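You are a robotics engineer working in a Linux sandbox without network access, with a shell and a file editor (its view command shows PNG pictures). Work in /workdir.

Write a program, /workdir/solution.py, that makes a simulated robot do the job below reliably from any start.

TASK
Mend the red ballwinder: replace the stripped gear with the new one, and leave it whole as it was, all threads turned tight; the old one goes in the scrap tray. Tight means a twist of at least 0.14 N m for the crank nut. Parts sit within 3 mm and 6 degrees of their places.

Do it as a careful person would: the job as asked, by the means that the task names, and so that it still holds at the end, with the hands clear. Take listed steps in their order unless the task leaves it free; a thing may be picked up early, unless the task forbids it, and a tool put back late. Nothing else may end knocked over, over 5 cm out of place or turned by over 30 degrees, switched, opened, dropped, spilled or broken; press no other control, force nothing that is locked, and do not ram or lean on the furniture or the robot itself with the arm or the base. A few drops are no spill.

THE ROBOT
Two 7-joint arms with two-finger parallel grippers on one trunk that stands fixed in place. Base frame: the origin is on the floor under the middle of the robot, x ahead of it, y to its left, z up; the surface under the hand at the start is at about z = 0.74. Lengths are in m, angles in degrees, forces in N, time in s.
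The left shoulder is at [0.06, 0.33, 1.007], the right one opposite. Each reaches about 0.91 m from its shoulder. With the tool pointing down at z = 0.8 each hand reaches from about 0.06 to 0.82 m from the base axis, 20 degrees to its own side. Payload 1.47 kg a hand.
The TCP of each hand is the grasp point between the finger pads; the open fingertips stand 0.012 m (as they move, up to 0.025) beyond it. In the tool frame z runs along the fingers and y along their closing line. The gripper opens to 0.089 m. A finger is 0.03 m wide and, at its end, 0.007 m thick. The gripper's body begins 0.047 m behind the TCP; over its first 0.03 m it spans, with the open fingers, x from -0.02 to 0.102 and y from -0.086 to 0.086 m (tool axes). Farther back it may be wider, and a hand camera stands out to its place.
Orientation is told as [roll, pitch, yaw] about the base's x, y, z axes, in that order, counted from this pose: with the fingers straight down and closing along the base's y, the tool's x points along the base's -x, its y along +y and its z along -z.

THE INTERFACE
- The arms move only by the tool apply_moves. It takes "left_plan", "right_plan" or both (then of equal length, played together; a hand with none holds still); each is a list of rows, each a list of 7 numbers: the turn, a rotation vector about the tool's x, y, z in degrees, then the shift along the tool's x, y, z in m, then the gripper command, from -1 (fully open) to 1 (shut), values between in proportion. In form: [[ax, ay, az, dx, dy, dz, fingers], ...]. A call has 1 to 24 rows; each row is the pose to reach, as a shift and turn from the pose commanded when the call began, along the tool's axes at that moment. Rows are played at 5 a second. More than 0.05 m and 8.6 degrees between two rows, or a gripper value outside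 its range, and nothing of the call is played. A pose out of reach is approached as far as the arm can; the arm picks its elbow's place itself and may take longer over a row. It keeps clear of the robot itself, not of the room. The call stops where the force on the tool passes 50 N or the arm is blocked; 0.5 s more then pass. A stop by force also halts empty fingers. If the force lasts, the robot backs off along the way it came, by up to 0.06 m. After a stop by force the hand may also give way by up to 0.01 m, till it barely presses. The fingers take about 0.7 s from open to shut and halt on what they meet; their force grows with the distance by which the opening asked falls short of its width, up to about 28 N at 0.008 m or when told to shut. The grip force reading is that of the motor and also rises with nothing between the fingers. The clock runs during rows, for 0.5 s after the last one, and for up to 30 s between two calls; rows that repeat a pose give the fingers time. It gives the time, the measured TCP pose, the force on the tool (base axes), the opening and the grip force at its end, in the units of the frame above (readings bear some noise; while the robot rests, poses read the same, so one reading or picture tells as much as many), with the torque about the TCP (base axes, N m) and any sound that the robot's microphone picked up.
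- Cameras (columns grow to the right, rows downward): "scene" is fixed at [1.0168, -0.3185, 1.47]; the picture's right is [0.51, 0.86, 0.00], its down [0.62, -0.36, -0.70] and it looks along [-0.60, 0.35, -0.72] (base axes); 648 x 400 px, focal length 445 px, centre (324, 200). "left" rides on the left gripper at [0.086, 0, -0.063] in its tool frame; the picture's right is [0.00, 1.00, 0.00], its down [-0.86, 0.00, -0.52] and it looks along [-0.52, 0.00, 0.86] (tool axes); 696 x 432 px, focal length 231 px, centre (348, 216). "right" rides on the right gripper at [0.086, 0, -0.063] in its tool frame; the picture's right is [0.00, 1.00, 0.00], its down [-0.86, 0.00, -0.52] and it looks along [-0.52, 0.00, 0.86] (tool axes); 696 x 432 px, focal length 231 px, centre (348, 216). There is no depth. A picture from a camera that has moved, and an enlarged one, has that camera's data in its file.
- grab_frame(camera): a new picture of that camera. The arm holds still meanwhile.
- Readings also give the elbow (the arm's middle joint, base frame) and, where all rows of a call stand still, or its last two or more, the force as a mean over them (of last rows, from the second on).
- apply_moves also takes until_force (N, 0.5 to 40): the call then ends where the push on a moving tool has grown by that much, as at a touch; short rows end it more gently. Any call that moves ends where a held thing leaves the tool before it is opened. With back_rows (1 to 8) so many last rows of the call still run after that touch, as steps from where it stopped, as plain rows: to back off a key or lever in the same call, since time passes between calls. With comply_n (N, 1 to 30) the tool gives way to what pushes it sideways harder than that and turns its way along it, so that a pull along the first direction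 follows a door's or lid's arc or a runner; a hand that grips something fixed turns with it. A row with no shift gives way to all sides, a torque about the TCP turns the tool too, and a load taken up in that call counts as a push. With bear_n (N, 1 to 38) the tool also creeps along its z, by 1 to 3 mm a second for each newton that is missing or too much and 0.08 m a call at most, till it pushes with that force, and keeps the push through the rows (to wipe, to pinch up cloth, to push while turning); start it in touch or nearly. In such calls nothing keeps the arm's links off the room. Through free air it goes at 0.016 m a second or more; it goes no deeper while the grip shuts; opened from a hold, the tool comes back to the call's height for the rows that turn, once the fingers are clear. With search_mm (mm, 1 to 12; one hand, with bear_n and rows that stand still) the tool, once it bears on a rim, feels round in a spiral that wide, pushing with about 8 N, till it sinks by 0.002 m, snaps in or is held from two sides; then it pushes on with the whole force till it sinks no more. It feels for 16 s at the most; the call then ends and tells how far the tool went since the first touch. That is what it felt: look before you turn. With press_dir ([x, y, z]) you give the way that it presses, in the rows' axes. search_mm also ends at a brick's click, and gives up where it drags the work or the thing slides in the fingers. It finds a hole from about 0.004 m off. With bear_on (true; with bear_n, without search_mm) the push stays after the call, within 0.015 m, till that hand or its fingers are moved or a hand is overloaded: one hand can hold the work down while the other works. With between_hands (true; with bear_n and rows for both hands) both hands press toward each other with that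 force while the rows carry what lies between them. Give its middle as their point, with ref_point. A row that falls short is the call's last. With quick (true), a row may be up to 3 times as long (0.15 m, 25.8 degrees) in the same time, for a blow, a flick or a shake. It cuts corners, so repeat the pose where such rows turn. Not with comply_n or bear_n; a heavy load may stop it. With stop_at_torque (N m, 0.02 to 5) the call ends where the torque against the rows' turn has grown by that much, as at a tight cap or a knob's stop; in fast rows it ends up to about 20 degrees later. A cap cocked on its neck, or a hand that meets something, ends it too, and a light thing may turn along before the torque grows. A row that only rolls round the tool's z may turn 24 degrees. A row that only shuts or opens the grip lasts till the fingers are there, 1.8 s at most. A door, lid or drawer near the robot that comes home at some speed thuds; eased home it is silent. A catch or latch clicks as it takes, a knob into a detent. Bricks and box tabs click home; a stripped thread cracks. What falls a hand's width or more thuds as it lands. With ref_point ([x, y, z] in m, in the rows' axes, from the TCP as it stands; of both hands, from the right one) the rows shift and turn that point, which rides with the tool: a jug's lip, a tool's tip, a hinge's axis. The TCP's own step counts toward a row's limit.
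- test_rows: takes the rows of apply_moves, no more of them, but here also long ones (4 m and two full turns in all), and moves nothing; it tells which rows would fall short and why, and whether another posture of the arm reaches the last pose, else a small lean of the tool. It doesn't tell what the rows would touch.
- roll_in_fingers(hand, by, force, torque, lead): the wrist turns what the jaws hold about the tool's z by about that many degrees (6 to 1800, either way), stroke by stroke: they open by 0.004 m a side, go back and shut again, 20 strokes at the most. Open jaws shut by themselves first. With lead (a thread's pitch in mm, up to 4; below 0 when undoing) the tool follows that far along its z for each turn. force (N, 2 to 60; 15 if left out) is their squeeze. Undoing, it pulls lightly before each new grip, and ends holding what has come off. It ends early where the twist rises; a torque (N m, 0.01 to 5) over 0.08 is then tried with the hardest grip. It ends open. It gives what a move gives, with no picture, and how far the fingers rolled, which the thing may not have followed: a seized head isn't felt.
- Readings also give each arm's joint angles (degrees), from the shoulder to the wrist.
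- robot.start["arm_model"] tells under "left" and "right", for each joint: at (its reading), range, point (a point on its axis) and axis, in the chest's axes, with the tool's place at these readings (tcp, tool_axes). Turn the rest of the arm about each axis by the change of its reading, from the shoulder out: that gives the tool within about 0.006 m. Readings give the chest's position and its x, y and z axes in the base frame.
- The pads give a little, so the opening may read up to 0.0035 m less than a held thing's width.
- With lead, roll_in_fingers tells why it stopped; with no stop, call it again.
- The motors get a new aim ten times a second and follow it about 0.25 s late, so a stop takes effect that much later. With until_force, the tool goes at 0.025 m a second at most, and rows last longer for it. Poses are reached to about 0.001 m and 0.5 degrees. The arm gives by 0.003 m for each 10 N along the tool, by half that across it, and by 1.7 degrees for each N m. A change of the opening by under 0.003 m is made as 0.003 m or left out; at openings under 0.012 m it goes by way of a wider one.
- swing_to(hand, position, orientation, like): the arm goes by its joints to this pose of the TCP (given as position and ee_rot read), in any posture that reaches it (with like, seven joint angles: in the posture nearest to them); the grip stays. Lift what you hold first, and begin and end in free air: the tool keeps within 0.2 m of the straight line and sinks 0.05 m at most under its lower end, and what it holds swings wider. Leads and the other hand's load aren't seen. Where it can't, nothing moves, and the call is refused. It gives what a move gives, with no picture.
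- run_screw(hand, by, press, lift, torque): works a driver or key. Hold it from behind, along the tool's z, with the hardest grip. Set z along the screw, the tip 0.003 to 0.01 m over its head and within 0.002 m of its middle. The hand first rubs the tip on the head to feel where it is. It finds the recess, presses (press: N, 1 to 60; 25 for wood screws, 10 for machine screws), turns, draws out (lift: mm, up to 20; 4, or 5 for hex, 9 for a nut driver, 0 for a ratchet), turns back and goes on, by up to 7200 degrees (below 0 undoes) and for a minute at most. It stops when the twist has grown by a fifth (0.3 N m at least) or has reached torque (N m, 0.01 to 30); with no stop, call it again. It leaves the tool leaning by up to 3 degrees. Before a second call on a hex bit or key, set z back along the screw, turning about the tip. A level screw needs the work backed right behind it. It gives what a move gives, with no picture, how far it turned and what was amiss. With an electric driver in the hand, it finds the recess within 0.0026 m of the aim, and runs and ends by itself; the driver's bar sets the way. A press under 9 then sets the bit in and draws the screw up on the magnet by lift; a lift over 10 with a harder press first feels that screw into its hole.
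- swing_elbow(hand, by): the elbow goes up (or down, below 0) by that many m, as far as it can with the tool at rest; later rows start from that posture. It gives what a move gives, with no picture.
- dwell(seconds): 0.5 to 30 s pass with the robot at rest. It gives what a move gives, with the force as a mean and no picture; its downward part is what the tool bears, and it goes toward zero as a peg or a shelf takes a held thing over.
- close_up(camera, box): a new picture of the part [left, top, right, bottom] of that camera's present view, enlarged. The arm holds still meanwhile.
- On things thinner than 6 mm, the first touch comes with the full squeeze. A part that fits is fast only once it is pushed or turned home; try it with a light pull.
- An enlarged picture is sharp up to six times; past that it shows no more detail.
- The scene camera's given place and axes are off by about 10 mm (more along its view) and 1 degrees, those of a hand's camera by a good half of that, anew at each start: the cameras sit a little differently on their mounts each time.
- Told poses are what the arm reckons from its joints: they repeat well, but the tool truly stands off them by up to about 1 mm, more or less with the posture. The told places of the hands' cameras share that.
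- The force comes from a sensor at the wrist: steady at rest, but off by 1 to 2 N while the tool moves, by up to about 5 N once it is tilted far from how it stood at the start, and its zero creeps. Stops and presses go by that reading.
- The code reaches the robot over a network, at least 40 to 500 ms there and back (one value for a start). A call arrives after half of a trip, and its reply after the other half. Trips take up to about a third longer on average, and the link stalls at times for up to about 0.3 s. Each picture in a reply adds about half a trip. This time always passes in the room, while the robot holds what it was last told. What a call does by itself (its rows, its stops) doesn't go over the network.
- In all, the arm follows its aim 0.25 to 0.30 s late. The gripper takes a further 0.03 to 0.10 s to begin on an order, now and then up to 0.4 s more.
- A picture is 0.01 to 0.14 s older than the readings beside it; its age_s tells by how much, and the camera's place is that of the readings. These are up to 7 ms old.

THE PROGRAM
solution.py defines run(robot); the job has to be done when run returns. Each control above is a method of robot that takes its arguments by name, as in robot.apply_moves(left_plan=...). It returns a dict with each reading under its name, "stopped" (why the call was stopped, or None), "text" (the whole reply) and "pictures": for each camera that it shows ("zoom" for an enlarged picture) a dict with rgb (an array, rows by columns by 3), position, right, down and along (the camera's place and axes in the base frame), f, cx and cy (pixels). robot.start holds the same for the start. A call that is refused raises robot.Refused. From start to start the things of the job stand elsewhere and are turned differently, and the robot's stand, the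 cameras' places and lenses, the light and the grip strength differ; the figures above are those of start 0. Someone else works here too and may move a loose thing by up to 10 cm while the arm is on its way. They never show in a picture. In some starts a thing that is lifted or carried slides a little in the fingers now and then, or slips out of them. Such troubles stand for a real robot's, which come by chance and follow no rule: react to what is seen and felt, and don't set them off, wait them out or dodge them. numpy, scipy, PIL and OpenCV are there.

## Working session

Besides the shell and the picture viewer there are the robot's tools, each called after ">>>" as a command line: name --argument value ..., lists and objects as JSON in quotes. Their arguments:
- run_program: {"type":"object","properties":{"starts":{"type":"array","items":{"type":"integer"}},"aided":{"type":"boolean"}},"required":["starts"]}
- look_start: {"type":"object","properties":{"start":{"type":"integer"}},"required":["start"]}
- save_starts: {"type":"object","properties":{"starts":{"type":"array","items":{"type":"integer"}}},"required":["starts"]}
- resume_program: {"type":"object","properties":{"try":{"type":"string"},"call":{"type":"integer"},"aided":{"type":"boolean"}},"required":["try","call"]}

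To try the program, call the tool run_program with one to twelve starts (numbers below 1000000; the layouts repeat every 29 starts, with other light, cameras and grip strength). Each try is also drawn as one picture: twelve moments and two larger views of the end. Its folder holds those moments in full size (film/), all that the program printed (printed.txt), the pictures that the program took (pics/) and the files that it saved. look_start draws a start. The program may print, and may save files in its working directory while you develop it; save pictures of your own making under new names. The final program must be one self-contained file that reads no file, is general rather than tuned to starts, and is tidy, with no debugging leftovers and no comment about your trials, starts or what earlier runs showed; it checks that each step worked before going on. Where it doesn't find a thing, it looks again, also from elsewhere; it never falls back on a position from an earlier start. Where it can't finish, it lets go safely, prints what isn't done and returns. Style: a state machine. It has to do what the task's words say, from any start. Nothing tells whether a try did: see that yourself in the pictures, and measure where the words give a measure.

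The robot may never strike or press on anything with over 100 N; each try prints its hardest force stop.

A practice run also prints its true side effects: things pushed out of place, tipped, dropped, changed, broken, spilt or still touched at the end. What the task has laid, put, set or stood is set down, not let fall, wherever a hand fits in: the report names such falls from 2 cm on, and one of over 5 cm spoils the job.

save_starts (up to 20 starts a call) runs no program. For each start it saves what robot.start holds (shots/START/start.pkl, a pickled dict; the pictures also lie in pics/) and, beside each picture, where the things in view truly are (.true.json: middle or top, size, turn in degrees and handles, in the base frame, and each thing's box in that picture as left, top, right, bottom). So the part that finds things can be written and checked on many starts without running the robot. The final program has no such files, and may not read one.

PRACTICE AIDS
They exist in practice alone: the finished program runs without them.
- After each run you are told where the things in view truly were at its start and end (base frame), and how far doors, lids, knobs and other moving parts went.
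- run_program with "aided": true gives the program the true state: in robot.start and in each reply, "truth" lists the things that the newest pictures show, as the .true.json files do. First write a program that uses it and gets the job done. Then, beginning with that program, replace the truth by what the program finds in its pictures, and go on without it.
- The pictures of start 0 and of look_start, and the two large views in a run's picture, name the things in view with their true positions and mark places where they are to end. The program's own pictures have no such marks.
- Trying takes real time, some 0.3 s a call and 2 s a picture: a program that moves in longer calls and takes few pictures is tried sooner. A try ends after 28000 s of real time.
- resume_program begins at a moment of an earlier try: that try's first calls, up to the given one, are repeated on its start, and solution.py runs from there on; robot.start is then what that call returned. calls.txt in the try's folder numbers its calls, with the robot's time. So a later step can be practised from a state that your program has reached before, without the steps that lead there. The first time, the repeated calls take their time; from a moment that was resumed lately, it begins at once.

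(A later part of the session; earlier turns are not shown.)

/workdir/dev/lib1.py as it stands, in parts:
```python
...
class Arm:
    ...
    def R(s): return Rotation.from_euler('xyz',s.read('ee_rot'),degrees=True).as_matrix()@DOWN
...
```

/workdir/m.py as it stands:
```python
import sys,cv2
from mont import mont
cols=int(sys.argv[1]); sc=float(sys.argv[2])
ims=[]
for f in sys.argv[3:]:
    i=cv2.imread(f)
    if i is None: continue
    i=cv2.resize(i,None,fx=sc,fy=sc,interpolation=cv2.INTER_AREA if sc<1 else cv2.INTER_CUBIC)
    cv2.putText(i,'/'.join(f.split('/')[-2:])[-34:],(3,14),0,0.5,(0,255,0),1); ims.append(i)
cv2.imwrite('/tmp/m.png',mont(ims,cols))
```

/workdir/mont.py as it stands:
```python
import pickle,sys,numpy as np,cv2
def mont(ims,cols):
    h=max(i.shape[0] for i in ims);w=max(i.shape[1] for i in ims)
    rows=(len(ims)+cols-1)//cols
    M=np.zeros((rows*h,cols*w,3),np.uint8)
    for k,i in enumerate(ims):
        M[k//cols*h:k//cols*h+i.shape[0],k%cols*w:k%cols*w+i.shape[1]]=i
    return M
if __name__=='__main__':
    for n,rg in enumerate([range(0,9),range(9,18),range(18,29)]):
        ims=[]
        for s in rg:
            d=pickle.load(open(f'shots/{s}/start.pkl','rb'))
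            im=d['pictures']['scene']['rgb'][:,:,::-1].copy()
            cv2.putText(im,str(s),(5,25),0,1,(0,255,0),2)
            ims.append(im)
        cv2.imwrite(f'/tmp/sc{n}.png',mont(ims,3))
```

```bash
cd /workdir; python3 m.py 4 0.7 runs/010_start{1,3,8,16}/my_over_{left,right}.png runs/010_start{1,3,8,16}/my_{cal1,ng1}.png
```

```text
(no output)
```

View /tmp/m.png

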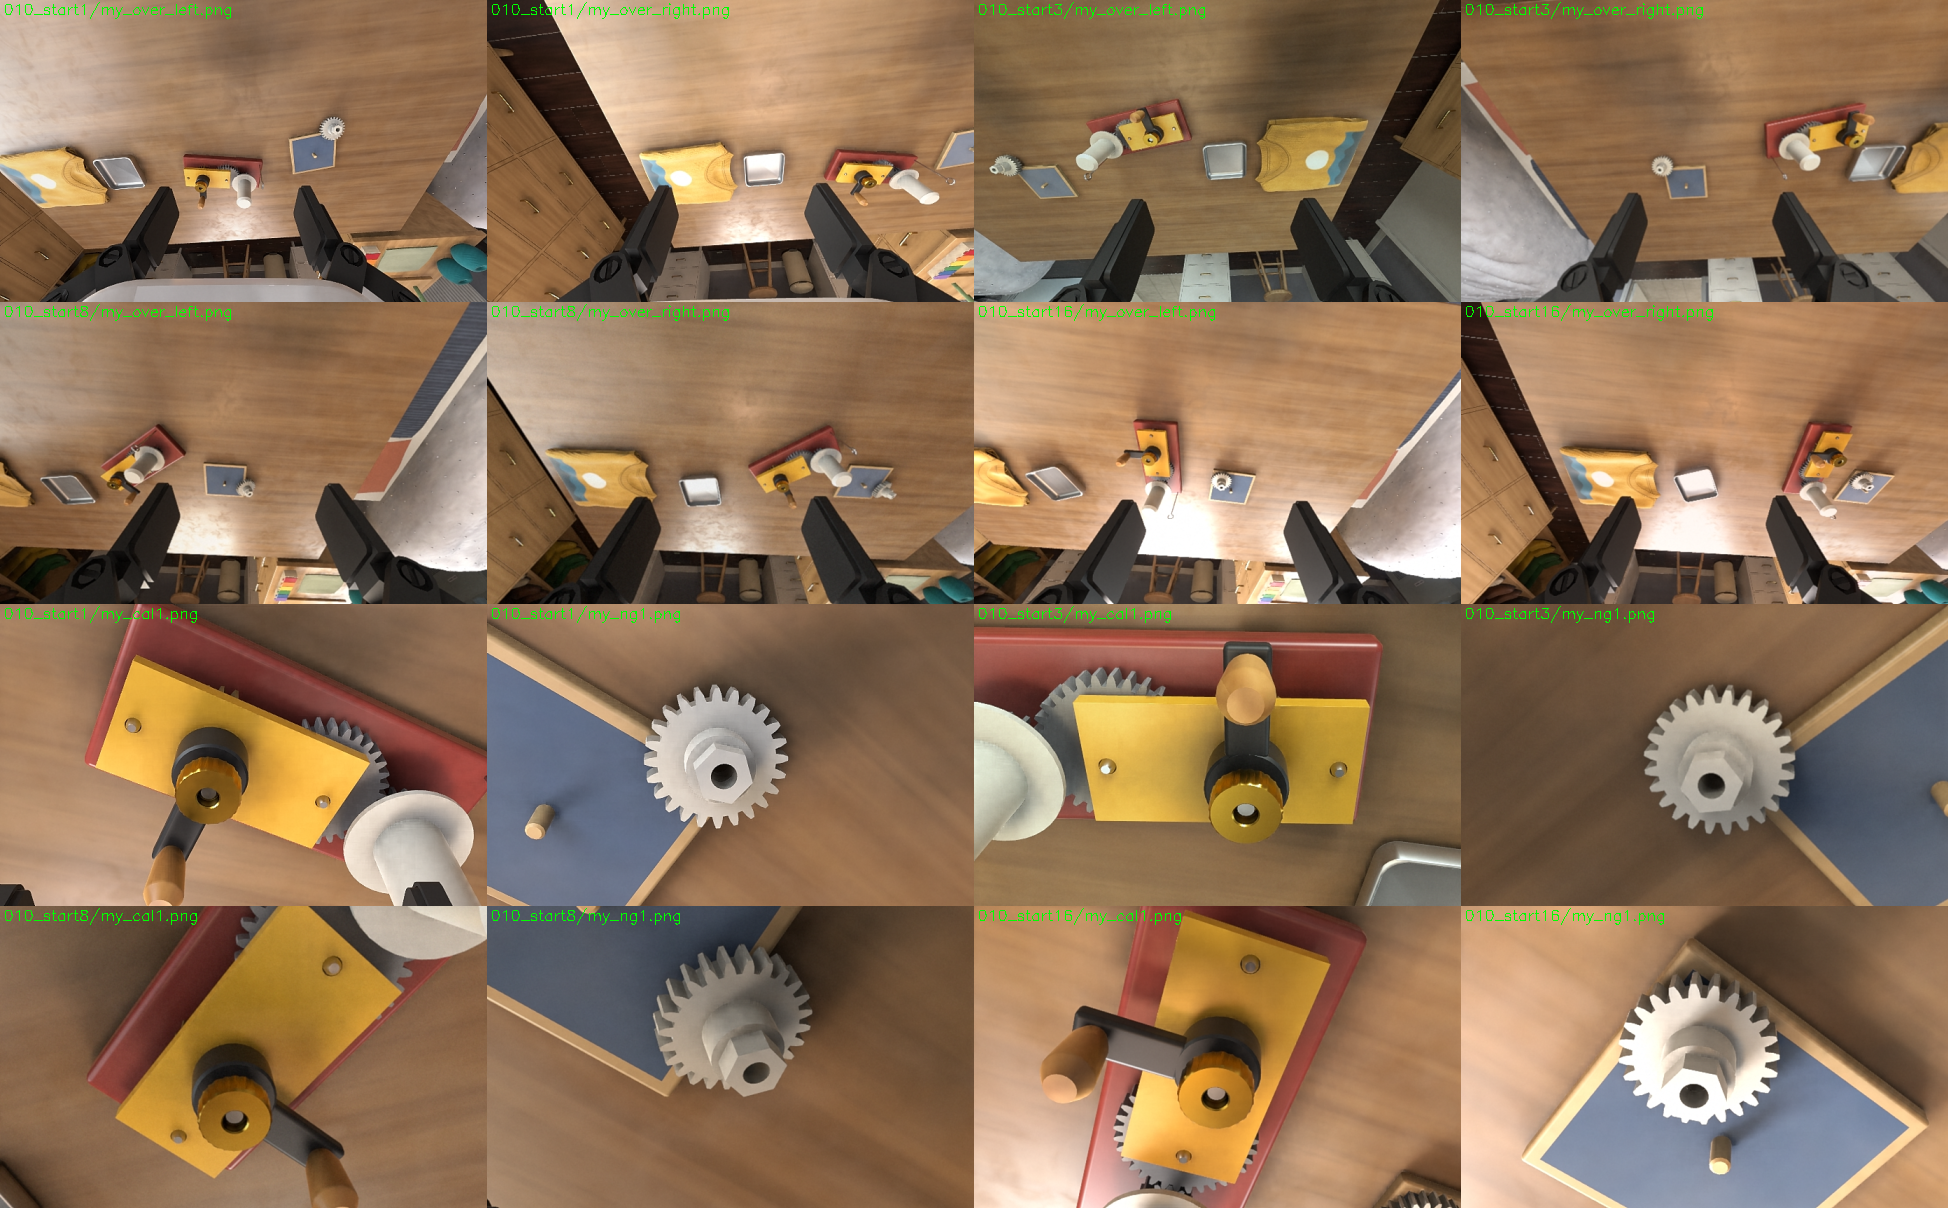

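```bash
cd /workdir; cat > dev/vis0.py <<'E'
import pickle,glob
import cv2
import numpy as np
from scipy.spatial.transform import Rotation
np.set_printoptions(precision=4,suppress=True,linewidth=170)
def turn(v): return Rotation.from_rotvec(np.asarray(v,float),degrees=True).as_matrix()
def rotvec(R): return Rotation.from_matrix(R).as_rotvec(degrees=True)
class Pose:
    def __init__(s,p=(0,0,0),R=None): s.p=np.array(p,float); s.R=np.eye(3) if R is None else np.array(R,float)
    def __matmul__(s,o):
        if isinstance(o,Pose): return Pose(s.p+s.R@o.p,s.R@o.R)
        return np.asarray(o,float)@s.R.T+s.p
    @property
    def inv(s): return Pose(-s.R.T@s.p,s.R.T)
    def nudged(s,d): return Pose(s.p+d[:3]*1e-3,turn(d[3:])@s.R)
    @property
    def yaw(s): return np.degrees(np.arctan2(s.R[1,0]-s.R[0,1],s.R[0,0]+s.R[1,1]))
    @property
    def tilt(s): return np.degrees(np.arccos(np.clip(s.R[2,2],-1,1)))
def circle(r,n=24,c=(0,0),phase=0):
    a=np.radians(phase+np.arange(n)*360/n); return np.stack([c[0]+r*np.cos(a),c[1]+r*np.sin(a)],1)
def rect(x0,x1,y): return np.array([[x0,-y],[x1,-y],[x1,y],[x0,y]])
def lift(o,z): return np.column_stack([o,np.full(len(o),z)])
def teeth(n,root,tip,wr,wt,c=(0,0),phase=0):
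    o=np.array([[root,-wr],[tip,-wt],[tip,wt],[root,wr]])
    return np.vstack([o@turn([0,0,phase+360*k/n])[:2,:2].T for k in range(n)])+c
class Shape:
    def __init__(s): s.X=np.zeros((0,3)); s.T=np.zeros((0,3)); s.cones=[]; s.bodies=[]
    def line(s,a,b,n):
        a,b=np.array(a,float),np.array(b,float); f=(np.arange(n)[:,None]+.5)/n
        s.X=np.vstack([s.X,a+(b-a)*f]); s.T=np.vstack([s.T,np.tile((b-a)/np.linalg.norm(b-a),(n,1))])
    def loop(s,o,z,n):
        P=lift(o,z)
        for k,(a,b) in enumerate(zip(P,np.roll(P,-1,0))): s.line(a,b,n[k%len(n)] if isinstance(n,tuple) else n)
    def ring(s,r,z,c=(0,0),n=32):
        o=circle(1,n); s.X=np.vstack([s.X,lift(o*r+c,z)]); s.T=np.vstack([s.T,lift(o[:,::-1]*[-1,1],0)])
    def body(s,lo,hi):
        N=np.cross(np.roll(lo,-1,0)-lo,hi-lo); N/=np.linalg.norm(N,axis=1)[:,None]
        s.bodies.append((np.vstack([N,[0,0,1],[0,0,-1]]),np.r_[(N*lo).sum(1),hi[0,2],-lo[0,2]]))
    def block(s,o,z0,z1,n,bottom=True,nv=3):
        s.body(lift(o,z0),lift(o,z1))
        if n:
            s.loop(o,z1,n)
            if bottom: s.loop(o,z0,n)
            if nv:
                for q in o: s.line([*q,z0],[*q,z1],nv)
    def cone(s,r0,z0,r1,z1,c=(0,0),n=4):
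        s.body(lift(circle(r0,16,c),z0),lift(circle(r1,16,c),z1))
        if n: s.cones.append((np.array(c,float),r0,z0,r1,z1,n))
    def edges(s,eye):
        X,T=[s.X],[s.T]
        for c,r0,z0,r1,z1,n in s.cones:
            d=eye[:2]-c; k=(r0+(r1-r0)*(eye[2]-z0)/(z1-z0))/np.linalg.norm(d)
            for side in (1,-1):
                a=np.arctan2(d[1],d[0])+side*np.arccos(np.clip(k,-1,1)); u=np.array([np.cos(a),np.sin(a)])
                p,q=np.r_[c+r0*u,z0],np.r_[c+r1*u,z1]
                if abs(k)>=1: p,q=np.r_[c,z0],np.r_[c,z0+1e-4]
                X.append(p+(q-p)*(np.arange(n)[:,None]+.5)/n); T.append(np.tile((q-p)/np.linalg.norm(q-p),(n,1)))
        return np.vstack(X),np.vstack(T)
    def hides(s,X,eye):
        D=eye-X; hid=np.zeros(len(X),bool)
        for N,b in s.bodies:
            gap=b-0.00012-X@N.T; rate=D@N.T
            with np.errstate(divide='ignore',invalid='ignore'): t=gap/rate
            hid|=np.where(rate>0,t,1).min(1)>np.where(rate<0,t,0).max(1)
        return hid
class View:
    def __init__(s,P):
        s.P=P; s.img=cv2.GaussianBlur(P['rgb'].astype(np.float32),(0,0),0.8); s.f=P['f']; s.c=np.array([P['cx'],P['cy']])
        C=np.array([P['right'],P['down'],P['along']]).T; U,_,V=np.linalg.svd(C)
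        s.told=Pose(P['position'],U@V)
    def project(s,cam,X):
        Y=(X-cam.p)@cam.R; return s.c+s.f*Y[...,:2]/Y[...,2:]
    def sample(s,U):
        U=(U-0.5).astype(np.float32)
        return cv2.remap(s.img,U[...,0],U[...,1],cv2.INTER_LINEAR,borderMode=cv2.BORDER_REPLICATE)
def visible(v,cam,shape,pose,others):
    X,T=shape.edges(pose.inv@cam.p); W=pose@X
    u=v.project(cam,W); t=v.project(cam,pose@(X+T*1e-4))-u; L=np.linalg.norm(t,axis=1)
    ok=(u>4).all(1)&(u<np.array(v.img.shape[1::-1])-4).all(1)&(L>1e-6)
    for sh,ps in [(shape,pose)]+others: ok&=~sh.hides(ps.inv@W,ps.inv@cam.p)
    t/=np.maximum(L,1e-9)[:,None]
    return X,u,t[:,::-1]*[1,-1],ok
def match(v,u,n,reach):
    k=np.arange(-reach-2,reach+3.); t=n[:,::-1]*[-1,1]
    U=u[:,None]+k[None,:,None]*n[:,None]
    S=sum(v.sample(U+j*t[:,None]) for j in (-1.5,0,1.5))/3
    g=np.linalg.norm(S[:,2:]-S[:,:-2],axis=2); rel=g/(S[:,1:-1].mean(2)+40)
    peak=(g[:,1:-1]>=g[:,2:])&(g[:,1:-1]>g[:,:-2])
    sc=peak*np.tanh(rel[:,1:-1]/0.25)*np.exp(-0.5*(k[2:-2]/(0.6*reach))**2)
    j=sc.argmax(1)+1; i=np.arange(len(u))
    a,b,c=g[i,j-1],g[i,j],g[i,j+1]
    off=k[j+1]+np.clip(0.5*(a-c)/np.minimum(a-2*b+c,-1e-6),-.5,.5)
    return off,np.clip((rel[i,j]-0.03)/0.08,0,1)*(sc.max(1)>0)
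def draw(v,cam,items,others=(),sc=1):
    im=cv2.resize(v.P['rgb'][:,:,::-1].copy(),None,fx=sc,fy=sc,interpolation=cv2.INTER_CUBIC)
    for i,(sh,ps) in enumerate(items):
        X,u,n,ok=visible(v,cam,sh,ps,[x for j,x in enumerate(items) if j!=i]+list(others))
        if not ok.any(): continue
        off,w=match(v,u[ok],n[ok],3)
        for q,o,ww in zip(u[ok],off,w):
            cv2.circle(im,tuple(((q*sc-.5)*16).astype(int).tolist()),14,(0,255,0) if ww>.3 and abs(o)<1 else (255,0,255) if ww>.3 else (255,128,0),-1,cv2.LINE_AA,4)
    return im
def ortho(v,cam,pose,z,x0,x1,y0,y1,res):
    x,y=np.meshgrid(np.arange(x0,x1,res),np.arange(y1,y0,-res))
    return v.sample(v.project(cam,pose@np.stack([x,y,np.full_like(x,z)],-1)))
E
cat > dev/dims.py <<'E'
from vis0 import *
import json,sys
D=dict(gx0=-46,gx1=65,gy=27,gz0=36,gz1=44,ghole=12.7,px0=-36,px1=55,phole=3.4,
 pinr=3,pinz=44,pintr=1.8,pintz=47,postr=6,postz=36,wash=10,washz=23,spr=4,spz=72.5,sptr=3,sptz=74,
 idt=35.5,idr=31.5,idz=33,idwr=2,idwt=.7,idph=5,bx0=-55,bx1=145,by=45,bz=20,
 sx=105,sfr=28,sfz=52,sr=15,sz=116,str_=13,
 nr=13,nz0=4,nz1=14,ntr=12.2,ntz=15,nbore=4.3,nch=5,ncol=9,nseat=63,
 cr=16,cz=15,ctr=15,ctz=16,cbore=4.6,cseat=47,aw=7,az0=8,az1=14,ax=54,kx=46,kr=8,kz=43,ktr=4.5,ktz=49,kr0=6,
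 tip=24.5,root=20.5,wr=1.9,wt=.7,tz=10,hub=12,hubz=23,hexr=10.4,hexz=32,bore=4.4,gseat=23)
try: D.update(json.load(open('/workdir/dev/dims.json')))
except Exception: pass
NT=24; NI=36
def build(D):
    d=type('d',(),{k:v*1e-3 for k,v in D.items()})
    g=Shape(); g.block(rect(d.gx0,d.gx1,d.gy),0,d.gz1-d.gz0,(40,20)); h=d.gz1-d.gz0
    g.ring(d.ghole,h)
    for x in (d.px0,d.px1): g.ring(d.phole,h,(x,0),12)
    w=Shape(); w.block(rect(d.bx0,d.bx1,d.by),0,d.bz,0)
    w.cone(d.wash,d.bz,d.wash,d.washz,n=0); w.ring(d.wash,d.washz)
    w.cone(d.spr,d.washz,d.spr,d.spz,n=16); w.cone(d.spr,d.spz,d.sptr,d.sptz,n=0); w.ring(d.sptr,d.sptz,n=16)
    for x in (d.px0,d.px1):
        w.cone(d.postr,d.bz,d.postr,d.postz,(x,0),0); w.ring(d.postr,d.postz,(x,0),20)
        w.cone(d.pinr,d.postz,d.pinr,d.pinz,(x,0),3); w.cone(d.pinr,d.pinz,d.pintr,d.pintz,(x,0),0); w.ring(d.pintr,d.pintz,(x,0),10)
    w.cone(d.idr,d.washz,d.idr,d.idz,(d.px1,0),0); w.loop(teeth(NI,d.idr,d.idt,d.idwr,d.idwt,(d.px1,0),D['idph']),d.idz,1)
    w.cone(d.sfr,d.sfz-.003,d.sfr,d.sfz,(d.sx,0),0); w.ring(d.sfr,d.sfz,(d.sx,0),48)
    w.cone(d.sr,d.sfz,d.sr,d.sz-.004,(d.sx,0),12); w.cone(d.sr+.002,d.sz-.004,d.str_,d.sz,(d.sx,0),0); w.ring(d.str_,d.sz,(d.sx,0),24)
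    n=Shape(); n.cone(d.ncol,0,d.ncol,d.nz0,n=2); n.cone(d.nr,d.nz0,d.nr,d.nz1,n=6); n.cone(d.nr,d.nz1,d.ntr,d.ntz,n=0)
    n.ring(d.nr,d.nz0); n.ring(d.ntr,d.ntz,n=48); n.ring(d.nch,d.ntz,n=24)
    c=Shape(); c.cone(d.cr,0,d.cr,d.cz,n=8); c.cone(d.cr,d.cz,d.ctr,d.ctz,n=0); c.ring(d.cr,0,n=40); c.ring(d.ctr,d.ctz,n=40); c.ring(d.cbore,d.ctz,n=24)
    o=rect(.012,d.ax,d.aw)@np.array([[0,-1],[1,0]]); c.block(o,d.az0,d.az1,(14,5),nv=0)
    k=(0,-d.kx); c.cone(d.kr0,d.az1,d.kr,d.kz,k,10); c.cone(d.kr,d.kz,d.ktr,d.ktz,k,3); c.ring(d.ktr,d.ktz,k,16)
    e=Shape(); e.cone(d.root,0,d.root,d.tz,n=0); e.loop(teeth(NT,d.root,d.tip,d.wr,d.wt),d.tz,(2,1))
    e.cone(d.hub,d.tz,d.hub,d.hubz,n=5); e.ring(d.hub,d.hubz); e.ring(d.hub,d.tz)
    e.block(circle(d.hexr,6,phase=30),d.hubz,d.hexz,5); e.ring(d.bore,d.hexz,n=32)
    return dict(guard=g,winder=w,nut=n,crank=c,gear=e)
SEAT=lambda D:dict(guard=D['gz0'],winder=0,nut=D['nseat'],crank=D['cseat'],gear=D['gseat'])
E
cat > dev/t1.py <<'E'
from dims import *
sys.path.insert(0,'/workdir'); from mont import mont
M=build(D)
def load(f): return View(pickle.load(open(f,'rb')))
W=Pose([.547,-.082,.74],turn([0,0,55]))
ims=[]
for t,z in [('bare4t',.033),('bare3t',.033),('bare2t',.044)]:
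    v=load(f'../runs/007_start0/my_{t}.pkl')
    o=ortho(v,v.told,W,z,-.05,.1,-.04,.04,1.5e-4)[:,:,::-1].astype(np.uint8).copy()
    for x in range(-50,100,10): cv2.line(o,(int((x+50)/.15),0),(int((x+50)/.15),600),(0,255,0),1)
    for y in range(-40,50,10): cv2.line(o,(0,int((y+40)/.15)),(1000,int((y+40)/.15)),(0,255,0),1)
    ims.append(o)
v=load('../runs/004_start0/my_f.pkl')
o=ortho(v,v.told,Pose([.601,.236,.749],turn([0,0,-50])),.01,-.04,.04,-.04,.04,1.5e-4)[:,:,::-1].astype(np.uint8).copy(); ims.append(o)
cv2.imwrite('/tmp/m.png',mont(ims,2))
E
cd dev; python3 t1.py
```

```text
(no output)
```

View /tmp/m.png

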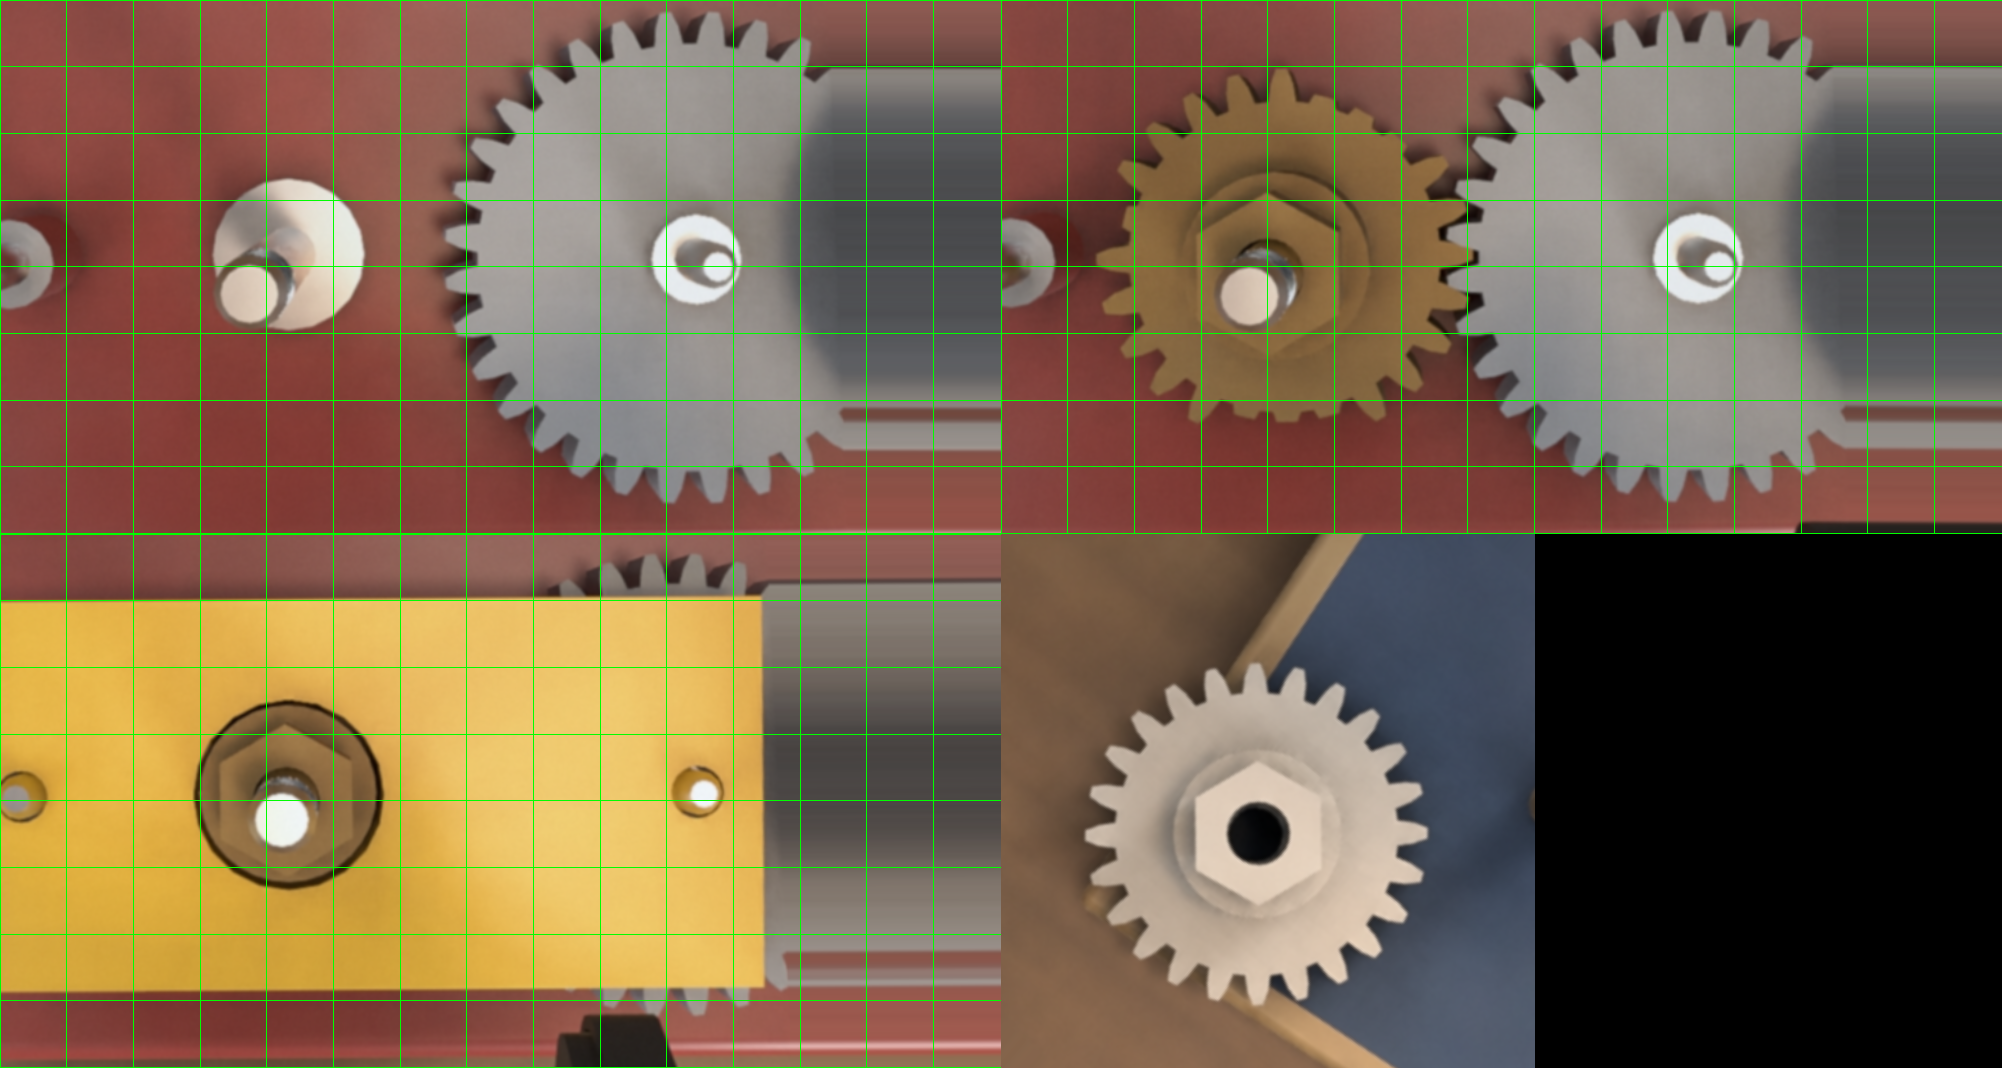

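```bash
cd /workdir && ls && ls dev runs && cat dev/lib1.py && cat dev/vis0.py && cat dev/dims.py
```

```text
dev
m.py
mont.py
pics
runs
shots
solution.py
start0
tab.py
dev:
dims.py
e1.py
e2.py
e3.py
e4.py
e5.py
e6.py
k.py
lib0.py
lib1.py
t1.py
vis0.py

runs:
002_start1
004_start0
005_start0
006_start0
007_start0
008_start0
009_start0
010_start1
010_start10
010_start16
010_start25
010_start28
010_start3
010_start6
010_start8
import pickle, time
import cv2
import numpy as np
from scipy.spatial.transform import Rotation
DOWN=np.diag([-1.,1,-1])
def turn(v): return Rotation.from_rotvec(np.asarray(v,float),degrees=True).as_matrix()
def rotvec(R): return Rotation.from_matrix(R).as_rotvec(degrees=True)
def wrap(a,period=360.): return (a+period/2)%period-period/2
def axes(yaw,lean=(0,0,0)): return turn(lean)@turn([0,0,yaw])@DOWN
def split(R):
    up=-R[:,2]; c=np.cross([0,0,1.],up); s=np.linalg.norm(c)
    lean=c/s*np.degrees(np.arctan2(s,up[2])) if s>1e-9 else np.zeros(3)
    F=turn(-lean)@R@DOWN
    return np.degrees(np.arctan2(F[1,0],F[0,0])),lean
def tip(w): return 0.0253-(0.0485-np.sqrt(0.0485**2-((w-0.023)/2)**2))
class Link:
    def __init__(s,robot): s.robot=robot; s.now=robot.start
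    def call(s,name,**k):
        r=getattr(s.robot,name)(**k)
        if 'left_position' in r: s.now=r
        return r
class Arm:
    def __init__(s,link,side):
        s.link=link; s.side=side; s.sign=1 if side=='left' else -1
        s.shoulder=np.array([0.06,0.33*s.sign,1.007]); s.grip=-1.; s.sync()
    def read(s,k): return s.link.now[s.side+'_'+k]
    @property
    def p(s): return np.array(s.read('position'))
    @property
    def R(s): return Rotation.from_euler('xyz',s.read('ee_rot'),degrees=True).as_matrix()@DOWN
    def sync(s): s.aim=(s.p,s.R)
    def azimuth(s,p): return np.degrees(np.arctan2(p[1]-s.shoulder[1],p[0]-s.shoulder[0]))
    def joints(s,p,yaw):
        r=np.hypot(*(p-s.shoulder)[:2])-0.076; z=p[2]+0.2468-s.shoulder[2]
        a,b=0.2977,0.3512; d=min(np.hypot(r,z),a+b-1e-4)
        e=np.degrees(np.arctan2(r,z)-np.arccos((a*a+d*d-b*b)/(2*a*d)))
        q2=e-10.16; q4=180-np.degrees(np.arccos((a*a+b*b-d*d)/(2*a*b)))+10.16+12.77
        az=s.azimuth(p)
        return [-s.sign*az,q2,0,q4,0,180-q2-q4,s.sign*((yaw-az)%360-180)]
    def swing(s,p,yaw):
        p=np.array(p,float)
        r=s.link.call('swing_to',hand=s.side,position=p.tolist(),orientation=[0,0,float(wrap(yaw))],like=[float(q) for q in s.joints(p,yaw)])
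        s.sync(); return r
    def move(s,p=None,R=None,width=None,step=0.045,hold=0,**k):
        p0,R0=s.aim
        p=p0 if p is None else np.array(p,float); R=R0 if R is None else R
        if width is not None: s.grip=float(np.clip(1-2*width/0.0888,-1,1))
        y0,l0=split(R0); y1,l1=split(R)
        now=180+s.sign*s.read('joint angles')[6]
        want=(y1-s.azimuth(p))%360+s.azimuth(p)-now-s.azimuth(p0)
        dy=wrap(y1-y0)
        if abs(dy)>12: dy=want+wrap(y1-y0-want)
        n=int(max(1,np.ceil(np.linalg.norm(p-p0)/step),np.ceil((abs(dy)+np.linalg.norm(l1-l0))/8.2)))
        poses=[(p0+(p-p0)*i/n,axes(y0+dy*i/n,l0+(l1-l0)*i/n)) for i in range(1,n+1)]
        poses+=[poses[-1]]*hold
        while poses:
            part,poses=poses[:20],poses[20:]
            p0,R0=s.aim
            rows=[[*map(float,rotvec(R0.T@Ri)),*map(float,R0.T@(pi-p0)),s.grip] for pi,Ri in part]
            r=s.link.call('apply_moves',**{s.side+'_plan':rows},**k)
            s.aim=part[-1]
            if r['stopped'] or np.linalg.norm(s.p-s.aim[0])>0.004: s.sync(); return r
        return r
    def settle(s,p,R,n=3,tol=0.0003,log=False):
        for i in range(n):
            e=p-s.p; a=rotvec(R@s.R.T)
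            if log: print('   err',(e*1000).round(1),a.round(2))
            if np.linalg.norm(e)<tol and np.linalg.norm(a)<0.25: break
            s.sync(); s.move(p,R)
    def show(s,tag=''):
        r=s.link.now
        print(tag,'t',r['time_s'],*[f"{a} {s.read(k)}" for a,k in [('p','position'),('r','ee_rot'),('F','wrist_force'),('T','wrist_torque'),('w','gripper_width'),('q','joint angles')]],'stop',r['stopped'])
    def pic(s,tag,box=None):
        r=s.link.robot.grab_frame(camera=s.side) if box is None else s.link.robot.close_up(camera=s.side,box=[int(b) for b in box])
        P=dict(r['pictures'][s.side if box is None else 'zoom']); P['tool']=(s.p,s.R); P['side']=s.side; P['width']=s.read('gripper_width'); P['truth']=r.get('truth'); P['q']=s.read('joint angles')
        P['keys']=list(r.keys())
        pickle.dump(P,open(f'my_{tag}.pkl','wb')); cv2.imwrite(f'my_{tag}.png',P['rgb'][:,:,::-1]); return P
    def snap(s,tag,X,half):
        C=s.R@np.array([[0,1,0],[-.856,0,-.517],[-.517,0,.856]]).T
        d=C.T@(X-s.p-s.R@[0.086,0,-0.063]); u=np.array([348,216])+231.3*d[:2]/d[2]; k=min(231.3*half/d[2],215)
        u=np.clip(u,[k*1.611,k],[696-k*1.611,432-k])
        return s.pic(tag,[u[0]-k*1.611,u[1]-k,u[0]+k*1.611,u[1]+k])
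def truth(r):
    return {x['name']:x for x in r['truth'] if 'centre' in x}
import pickle,glob
import cv2
import numpy as np
from scipy.spatial.transform import Rotation
np.set_printoptions(precision=4,suppress=True,linewidth=170)
def turn(v): return Rotation.from_rotvec(np.asarray(v,float),degrees=True).as_matrix()
def rotvec(R): return Rotation.from_matrix(R).as_rotvec(degrees=True)
class Pose:
    def __init__(s,p=(0,0,0),R=None): s.p=np.array(p,float); s.R=np.eye(3) if R is None else np.array(R,float)
    def __matmul__(s,o):
        if isinstance(o,Pose): return Pose(s.p+s.R@o.p,s.R@o.R)
        return np.asarray(o,float)@s.R.T+s.p
    @property
    def inv(s): return Pose(-s.R.T@s.p,s.R.T)
    def nudged(s,d): return Pose(s.p+d[:3]*1e-3,turn(d[3:])@s.R)
    @property
    def yaw(s): return np.degrees(np.arctan2(s.R[1,0]-s.R[0,1],s.R[0,0]+s.R[1,1]))
    @property
    def tilt(s): return np.degrees(np.arccos(np.clip(s.R[2,2],-1,1)))
def circle(r,n=24,c=(0,0),phase=0):
    a=np.radians(phase+np.arange(n)*360/n); return np.stack([c[0]+r*np.cos(a),c[1]+r*np.sin(a)],1)
def rect(x0,x1,y): return np.array([[x0,-y],[x1,-y],[x1,y],[x0,y]])
def lift(o,z): return np.column_stack([o,np.full(len(o),z)])
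def teeth(n,root,tip,wr,wt,c=(0,0),phase=0):
    o=np.array([[root,-wr],[tip,-wt],[tip,wt],[root,wr]])
    return np.vstack([o@turn([0,0,phase+360*k/n])[:2,:2].T for k in range(n)])+c
class Shape:
    def __init__(s): s.X=np.zeros((0,3)); s.T=np.zeros((0,3)); s.cones=[]; s.bodies=[]
    def line(s,a,b,n):
        a,b=np.array(a,float),np.array(b,float); f=(np.arange(n)[:,None]+.5)/n
        s.X=np.vstack([s.X,a+(b-a)*f]); s.T=np.vstack([s.T,np.tile((b-a)/np.linalg.norm(b-a),(n,1))])
    def loop(s,o,z,n):
        P=lift(o,z)
        for k,(a,b) in enumerate(zip(P,np.roll(P,-1,0))): s.line(a,b,n[k%len(n)] if isinstance(n,tuple) else n)
    def ring(s,r,z,c=(0,0),n=32):
        o=circle(1,n); s.X=np.vstack([s.X,lift(o*r+c,z)]); s.T=np.vstack([s.T,lift(o[:,::-1]*[-1,1],0)])
    def body(s,lo,hi):
        N=np.cross(np.roll(lo,-1,0)-lo,hi-lo); N/=np.linalg.norm(N,axis=1)[:,None]
        s.bodies.append((np.vstack([N,[0,0,1],[0,0,-1]]),np.r_[(N*lo).sum(1),hi[0,2],-lo[0,2]]))
    def block(s,o,z0,z1,n,bottom=True,nv=3):
        s.body(lift(o,z0),lift(o,z1))
        if n:
            s.loop(o,z1,n)
            if bottom: s.loop(o,z0,n)
            if nv:
                for q in o: s.line([*q,z0],[*q,z1],nv)
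    def cone(s,r0,z0,r1,z1,c=(0,0),n=4):
        s.body(lift(circle(r0,16,c),z0),lift(circle(r1,16,c),z1))
        if n: s.cones.append((np.array(c,float),r0,z0,r1,z1,n))
    def edges(s,eye):
        X,T=[s.X],[s.T]
        for c,r0,z0,r1,z1,n in s.cones:
            d=eye[:2]-c; k=(r0+(r1-r0)*(eye[2]-z0)/(z1-z0))/np.linalg.norm(d)
            for side in (1,-1):
                a=np.arctan2(d[1],d[0])+side*np.arccos(np.clip(k,-1,1)); u=np.array([np.cos(a),np.sin(a)])
                p,q=np.r_[c+r0*u,z0],np.r_[c+r1*u,z1]
                if abs(k)>=1: p,q=np.r_[c,z0],np.r_[c,z0+1e-4]
                X.append(p+(q-p)*(np.arange(n)[:,None]+.5)/n); T.append(np.tile((q-p)/np.linalg.norm(q-p),(n,1)))
        return np.vstack(X),np.vstack(T)
    def hides(s,X,eye):
        D=eye-X; hid=np.zeros(len(X),bool)
        for N,b in s.bodies:
            gap=b-0.00012-X@N.T; rate=D@N.T
            with np.errstate(divide='ignore',invalid='ignore'): t=gap/rate
            hid|=np.where(rate>0,t,1).min(1)>np.where(rate<0,t,0).max(1)
        return hid
class View:
    def __init__(s,P):
        s.P=P; s.img=cv2.GaussianBlur(P['rgb'].astype(np.float32),(0,0),0.8); s.f=P['f']; s.c=np.array([P['cx'],P['cy']])
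        C=np.array([P['right'],P['down'],P['along']]).T; U,_,V=np.linalg.svd(C)
        s.told=Pose(P['position'],U@V)
    def project(s,cam,X):
        Y=(X-cam.p)@cam.R; return s.c+s.f*Y[...,:2]/Y[...,2:]
    def sample(s,U):
        U=(U-0.5).astype(np.float32)
        return cv2.remap(s.img,U[...,0],U[...,1],cv2.INTER_LINEAR,borderMode=cv2.BORDER_REPLICATE)
def visible(v,cam,shape,pose,others):
    X,T=shape.edges(pose.inv@cam.p); W=pose@X
    u=v.project(cam,W); t=v.project(cam,pose@(X+T*1e-4))-u; L=np.linalg.norm(t,axis=1)
    ok=(u>4).all(1)&(u<np.array(v.img.shape[1::-1])-4).all(1)&(L>1e-6)
    for sh,ps in [(shape,pose)]+others: ok&=~sh.hides(ps.inv@W,ps.inv@cam.p)
    t/=np.maximum(L,1e-9)[:,None]
    return X,u,t[:,::-1]*[1,-1],ok
def match(v,u,n,reach):
    k=np.arange(-reach-2,reach+3.); t=n[:,::-1]*[-1,1]
    U=u[:,None]+k[None,:,None]*n[:,None]
    S=sum(v.sample(U+j*t[:,None]) for j in (-1.5,0,1.5))/3
    g=np.linalg.norm(S[:,2:]-S[:,:-2],axis=2); rel=g/(S[:,1:-1].mean(2)+40)
    peak=(g[:,1:-1]>=g[:,2:])&(g[:,1:-1]>g[:,:-2])
    sc=peak*np.tanh(rel[:,1:-1]/0.25)*np.exp(-0.5*(k[2:-2]/(0.6*reach))**2)
    j=sc.argmax(1)+1; i=np.arange(len(u))
    a,b,c=g[i,j-1],g[i,j],g[i,j+1]
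    off=k[j+1]+np.clip(0.5*(a-c)/np.minimum(a-2*b+c,-1e-6),-.5,.5)
    return off,np.clip((rel[i,j]-0.03)/0.08,0,1)*(sc.max(1)>0)
def draw(v,cam,items,others=(),sc=1):
    im=cv2.resize(v.P['rgb'][:,:,::-1].copy(),None,fx=sc,fy=sc,interpolation=cv2.INTER_CUBIC)
    for i,(sh,ps) in enumerate(items):
        X,u,n,ok=visible(v,cam,sh,ps,[x for j,x in enumerate(items) if j!=i]+list(others))
        if not ok.any(): continue
        off,w=match(v,u[ok],n[ok],3)
        for q,o,ww in zip(u[ok],off,w):
            cv2.circle(im,tuple(((q*sc-.5)*16).astype(int).tolist()),14,(0,255,0) if ww>.3 and abs(o)<1 else (255,0,255) if ww>.3 else (255,128,0),-1,cv2.LINE_AA,4)
    return im
def ortho(v,cam,pose,z,x0,x1,y0,y1,res):
    x,y=np.meshgrid(np.arange(x0,x1,res),np.arange(y1,y0,-res))
    return v.sample(v.project(cam,pose@np.stack([x,y,np.full_like(x,z)],-1)))
from vis0 import *
import json,sys
D=dict(gx0=-46,gx1=65,gy=27,gz0=36,gz1=44,ghole=12.7,px0=-36,px1=55,phole=3.4,
 pinr=3,pinz=44,pintr=1.8,pintz=47,postr=6,postz=36,wash=10,washz=23,spr=4,spz=72.5,sptr=3,sptz=74,
 idt=35.5,idr=31.5,idz=33,idwr=2,idwt=.7,idph=5,bx0=-55,bx1=145,by=45,bz=20,
 sx=105,sfr=28,sfz=52,sr=15,sz=116,str_=13,
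 nr=13,nz0=4,nz1=14,ntr=12.2,ntz=15,nbore=4.3,nch=5,ncol=9,nseat=63,
 cr=16,cz=15,ctr=15,ctz=16,cbore=4.6,cseat=47,aw=7,az0=8,az1=14,ax=54,kx=46,kr=8,kz=43,ktr=4.5,ktz=49,kr0=6,
 tip=24.5,root=20.5,wr=1.9,wt=.7,tz=10,hub=12,hubz=23,hexr=10.4,hexz=32,bore=4.4,gseat=23)
try: D.update(json.load(open('/workdir/dev/dims.json')))
except Exception: pass
NT=24; NI=36
def build(D):
    d=type('d',(),{k:v*1e-3 for k,v in D.items()})
    g=Shape(); g.block(rect(d.gx0,d.gx1,d.gy),0,d.gz1-d.gz0,(40,20)); h=d.gz1-d.gz0
    g.ring(d.ghole,h)
    for x in (d.px0,d.px1): g.ring(d.phole,h,(x,0),12)
    w=Shape(); w.block(rect(d.bx0,d.bx1,d.by),0,d.bz,0)
    w.cone(d.wash,d.bz,d.wash,d.washz,n=0); w.ring(d.wash,d.washz)
    w.cone(d.spr,d.washz,d.spr,d.spz,n=16); w.cone(d.spr,d.spz,d.sptr,d.sptz,n=0); w.ring(d.sptr,d.sptz,n=16)
    for x in (d.px0,d.px1):
        w.cone(d.postr,d.bz,d.postr,d.postz,(x,0),0); w.ring(d.postr,d.postz,(x,0),20)
        w.cone(d.pinr,d.postz,d.pinr,d.pinz,(x,0),3); w.cone(d.pinr,d.pinz,d.pintr,d.pintz,(x,0),0); w.ring(d.pintr,d.pintz,(x,0),10)
    w.cone(d.idr,d.washz,d.idr,d.idz,(d.px1,0),0); w.loop(teeth(NI,d.idr,d.idt,d.idwr,d.idwt,(d.px1,0),D['idph']),d.idz,1)
    w.cone(d.sfr,d.sfz-.003,d.sfr,d.sfz,(d.sx,0),0); w.ring(d.sfr,d.sfz,(d.sx,0),48)
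    w.cone(d.sr,d.sfz,d.sr,d.sz-.004,(d.sx,0),12); w.cone(d.sr+.002,d.sz-.004,d.str_,d.sz,(d.sx,0),0); w.ring(d.str_,d.sz,(d.sx,0),24)
    n=Shape(); n.cone(d.ncol,0,d.ncol,d.nz0,n=2); n.cone(d.nr,d.nz0,d.nr,d.nz1,n=6); n.cone(d.nr,d.nz1,d.ntr,d.ntz,n=0)
    n.ring(d.nr,d.nz0); n.ring(d.ntr,d.ntz,n=48); n.ring(d.nch,d.ntz,n=24)
    c=Shape(); c.cone(d.cr,0,d.cr,d.cz,n=8); c.cone(d.cr,d.cz,d.ctr,d.ctz,n=0); c.ring(d.cr,0,n=40); c.ring(d.ctr,d.ctz,n=40); c.ring(d.cbore,d.ctz,n=24)
    o=rect(.012,d.ax,d.aw)@np.array([[0,-1],[1,0]]); c.block(o,d.az0,d.az1,(14,5),nv=0)
    k=(0,-d.kx); c.cone(d.kr0,d.az1,d.kr,d.kz,k,10); c.cone(d.kr,d.kz,d.ktr,d.ktz,k,3); c.ring(d.ktr,d.ktz,k,16)
    e=Shape(); e.cone(d.root,0,d.root,d.tz,n=0); e.loop(teeth(NT,d.root,d.tip,d.wr,d.wt),d.tz,(2,1))
    e.cone(d.hub,d.tz,d.hub,d.hubz,n=5); e.ring(d.hub,d.hubz); e.ring(d.hub,d.tz)
    e.block(circle(d.hexr,6,phase=30),d.hubz,d.hexz,5); e.ring(d.bore,d.hexz,n=32)
    return dict(guard=g,winder=w,nut=n,crank=c,gear=e)
SEAT=lambda D:dict(guard=D['gz0'],winder=0,nut=D['nseat'],crank=D['cseat'],gear=D['gseat'])
```

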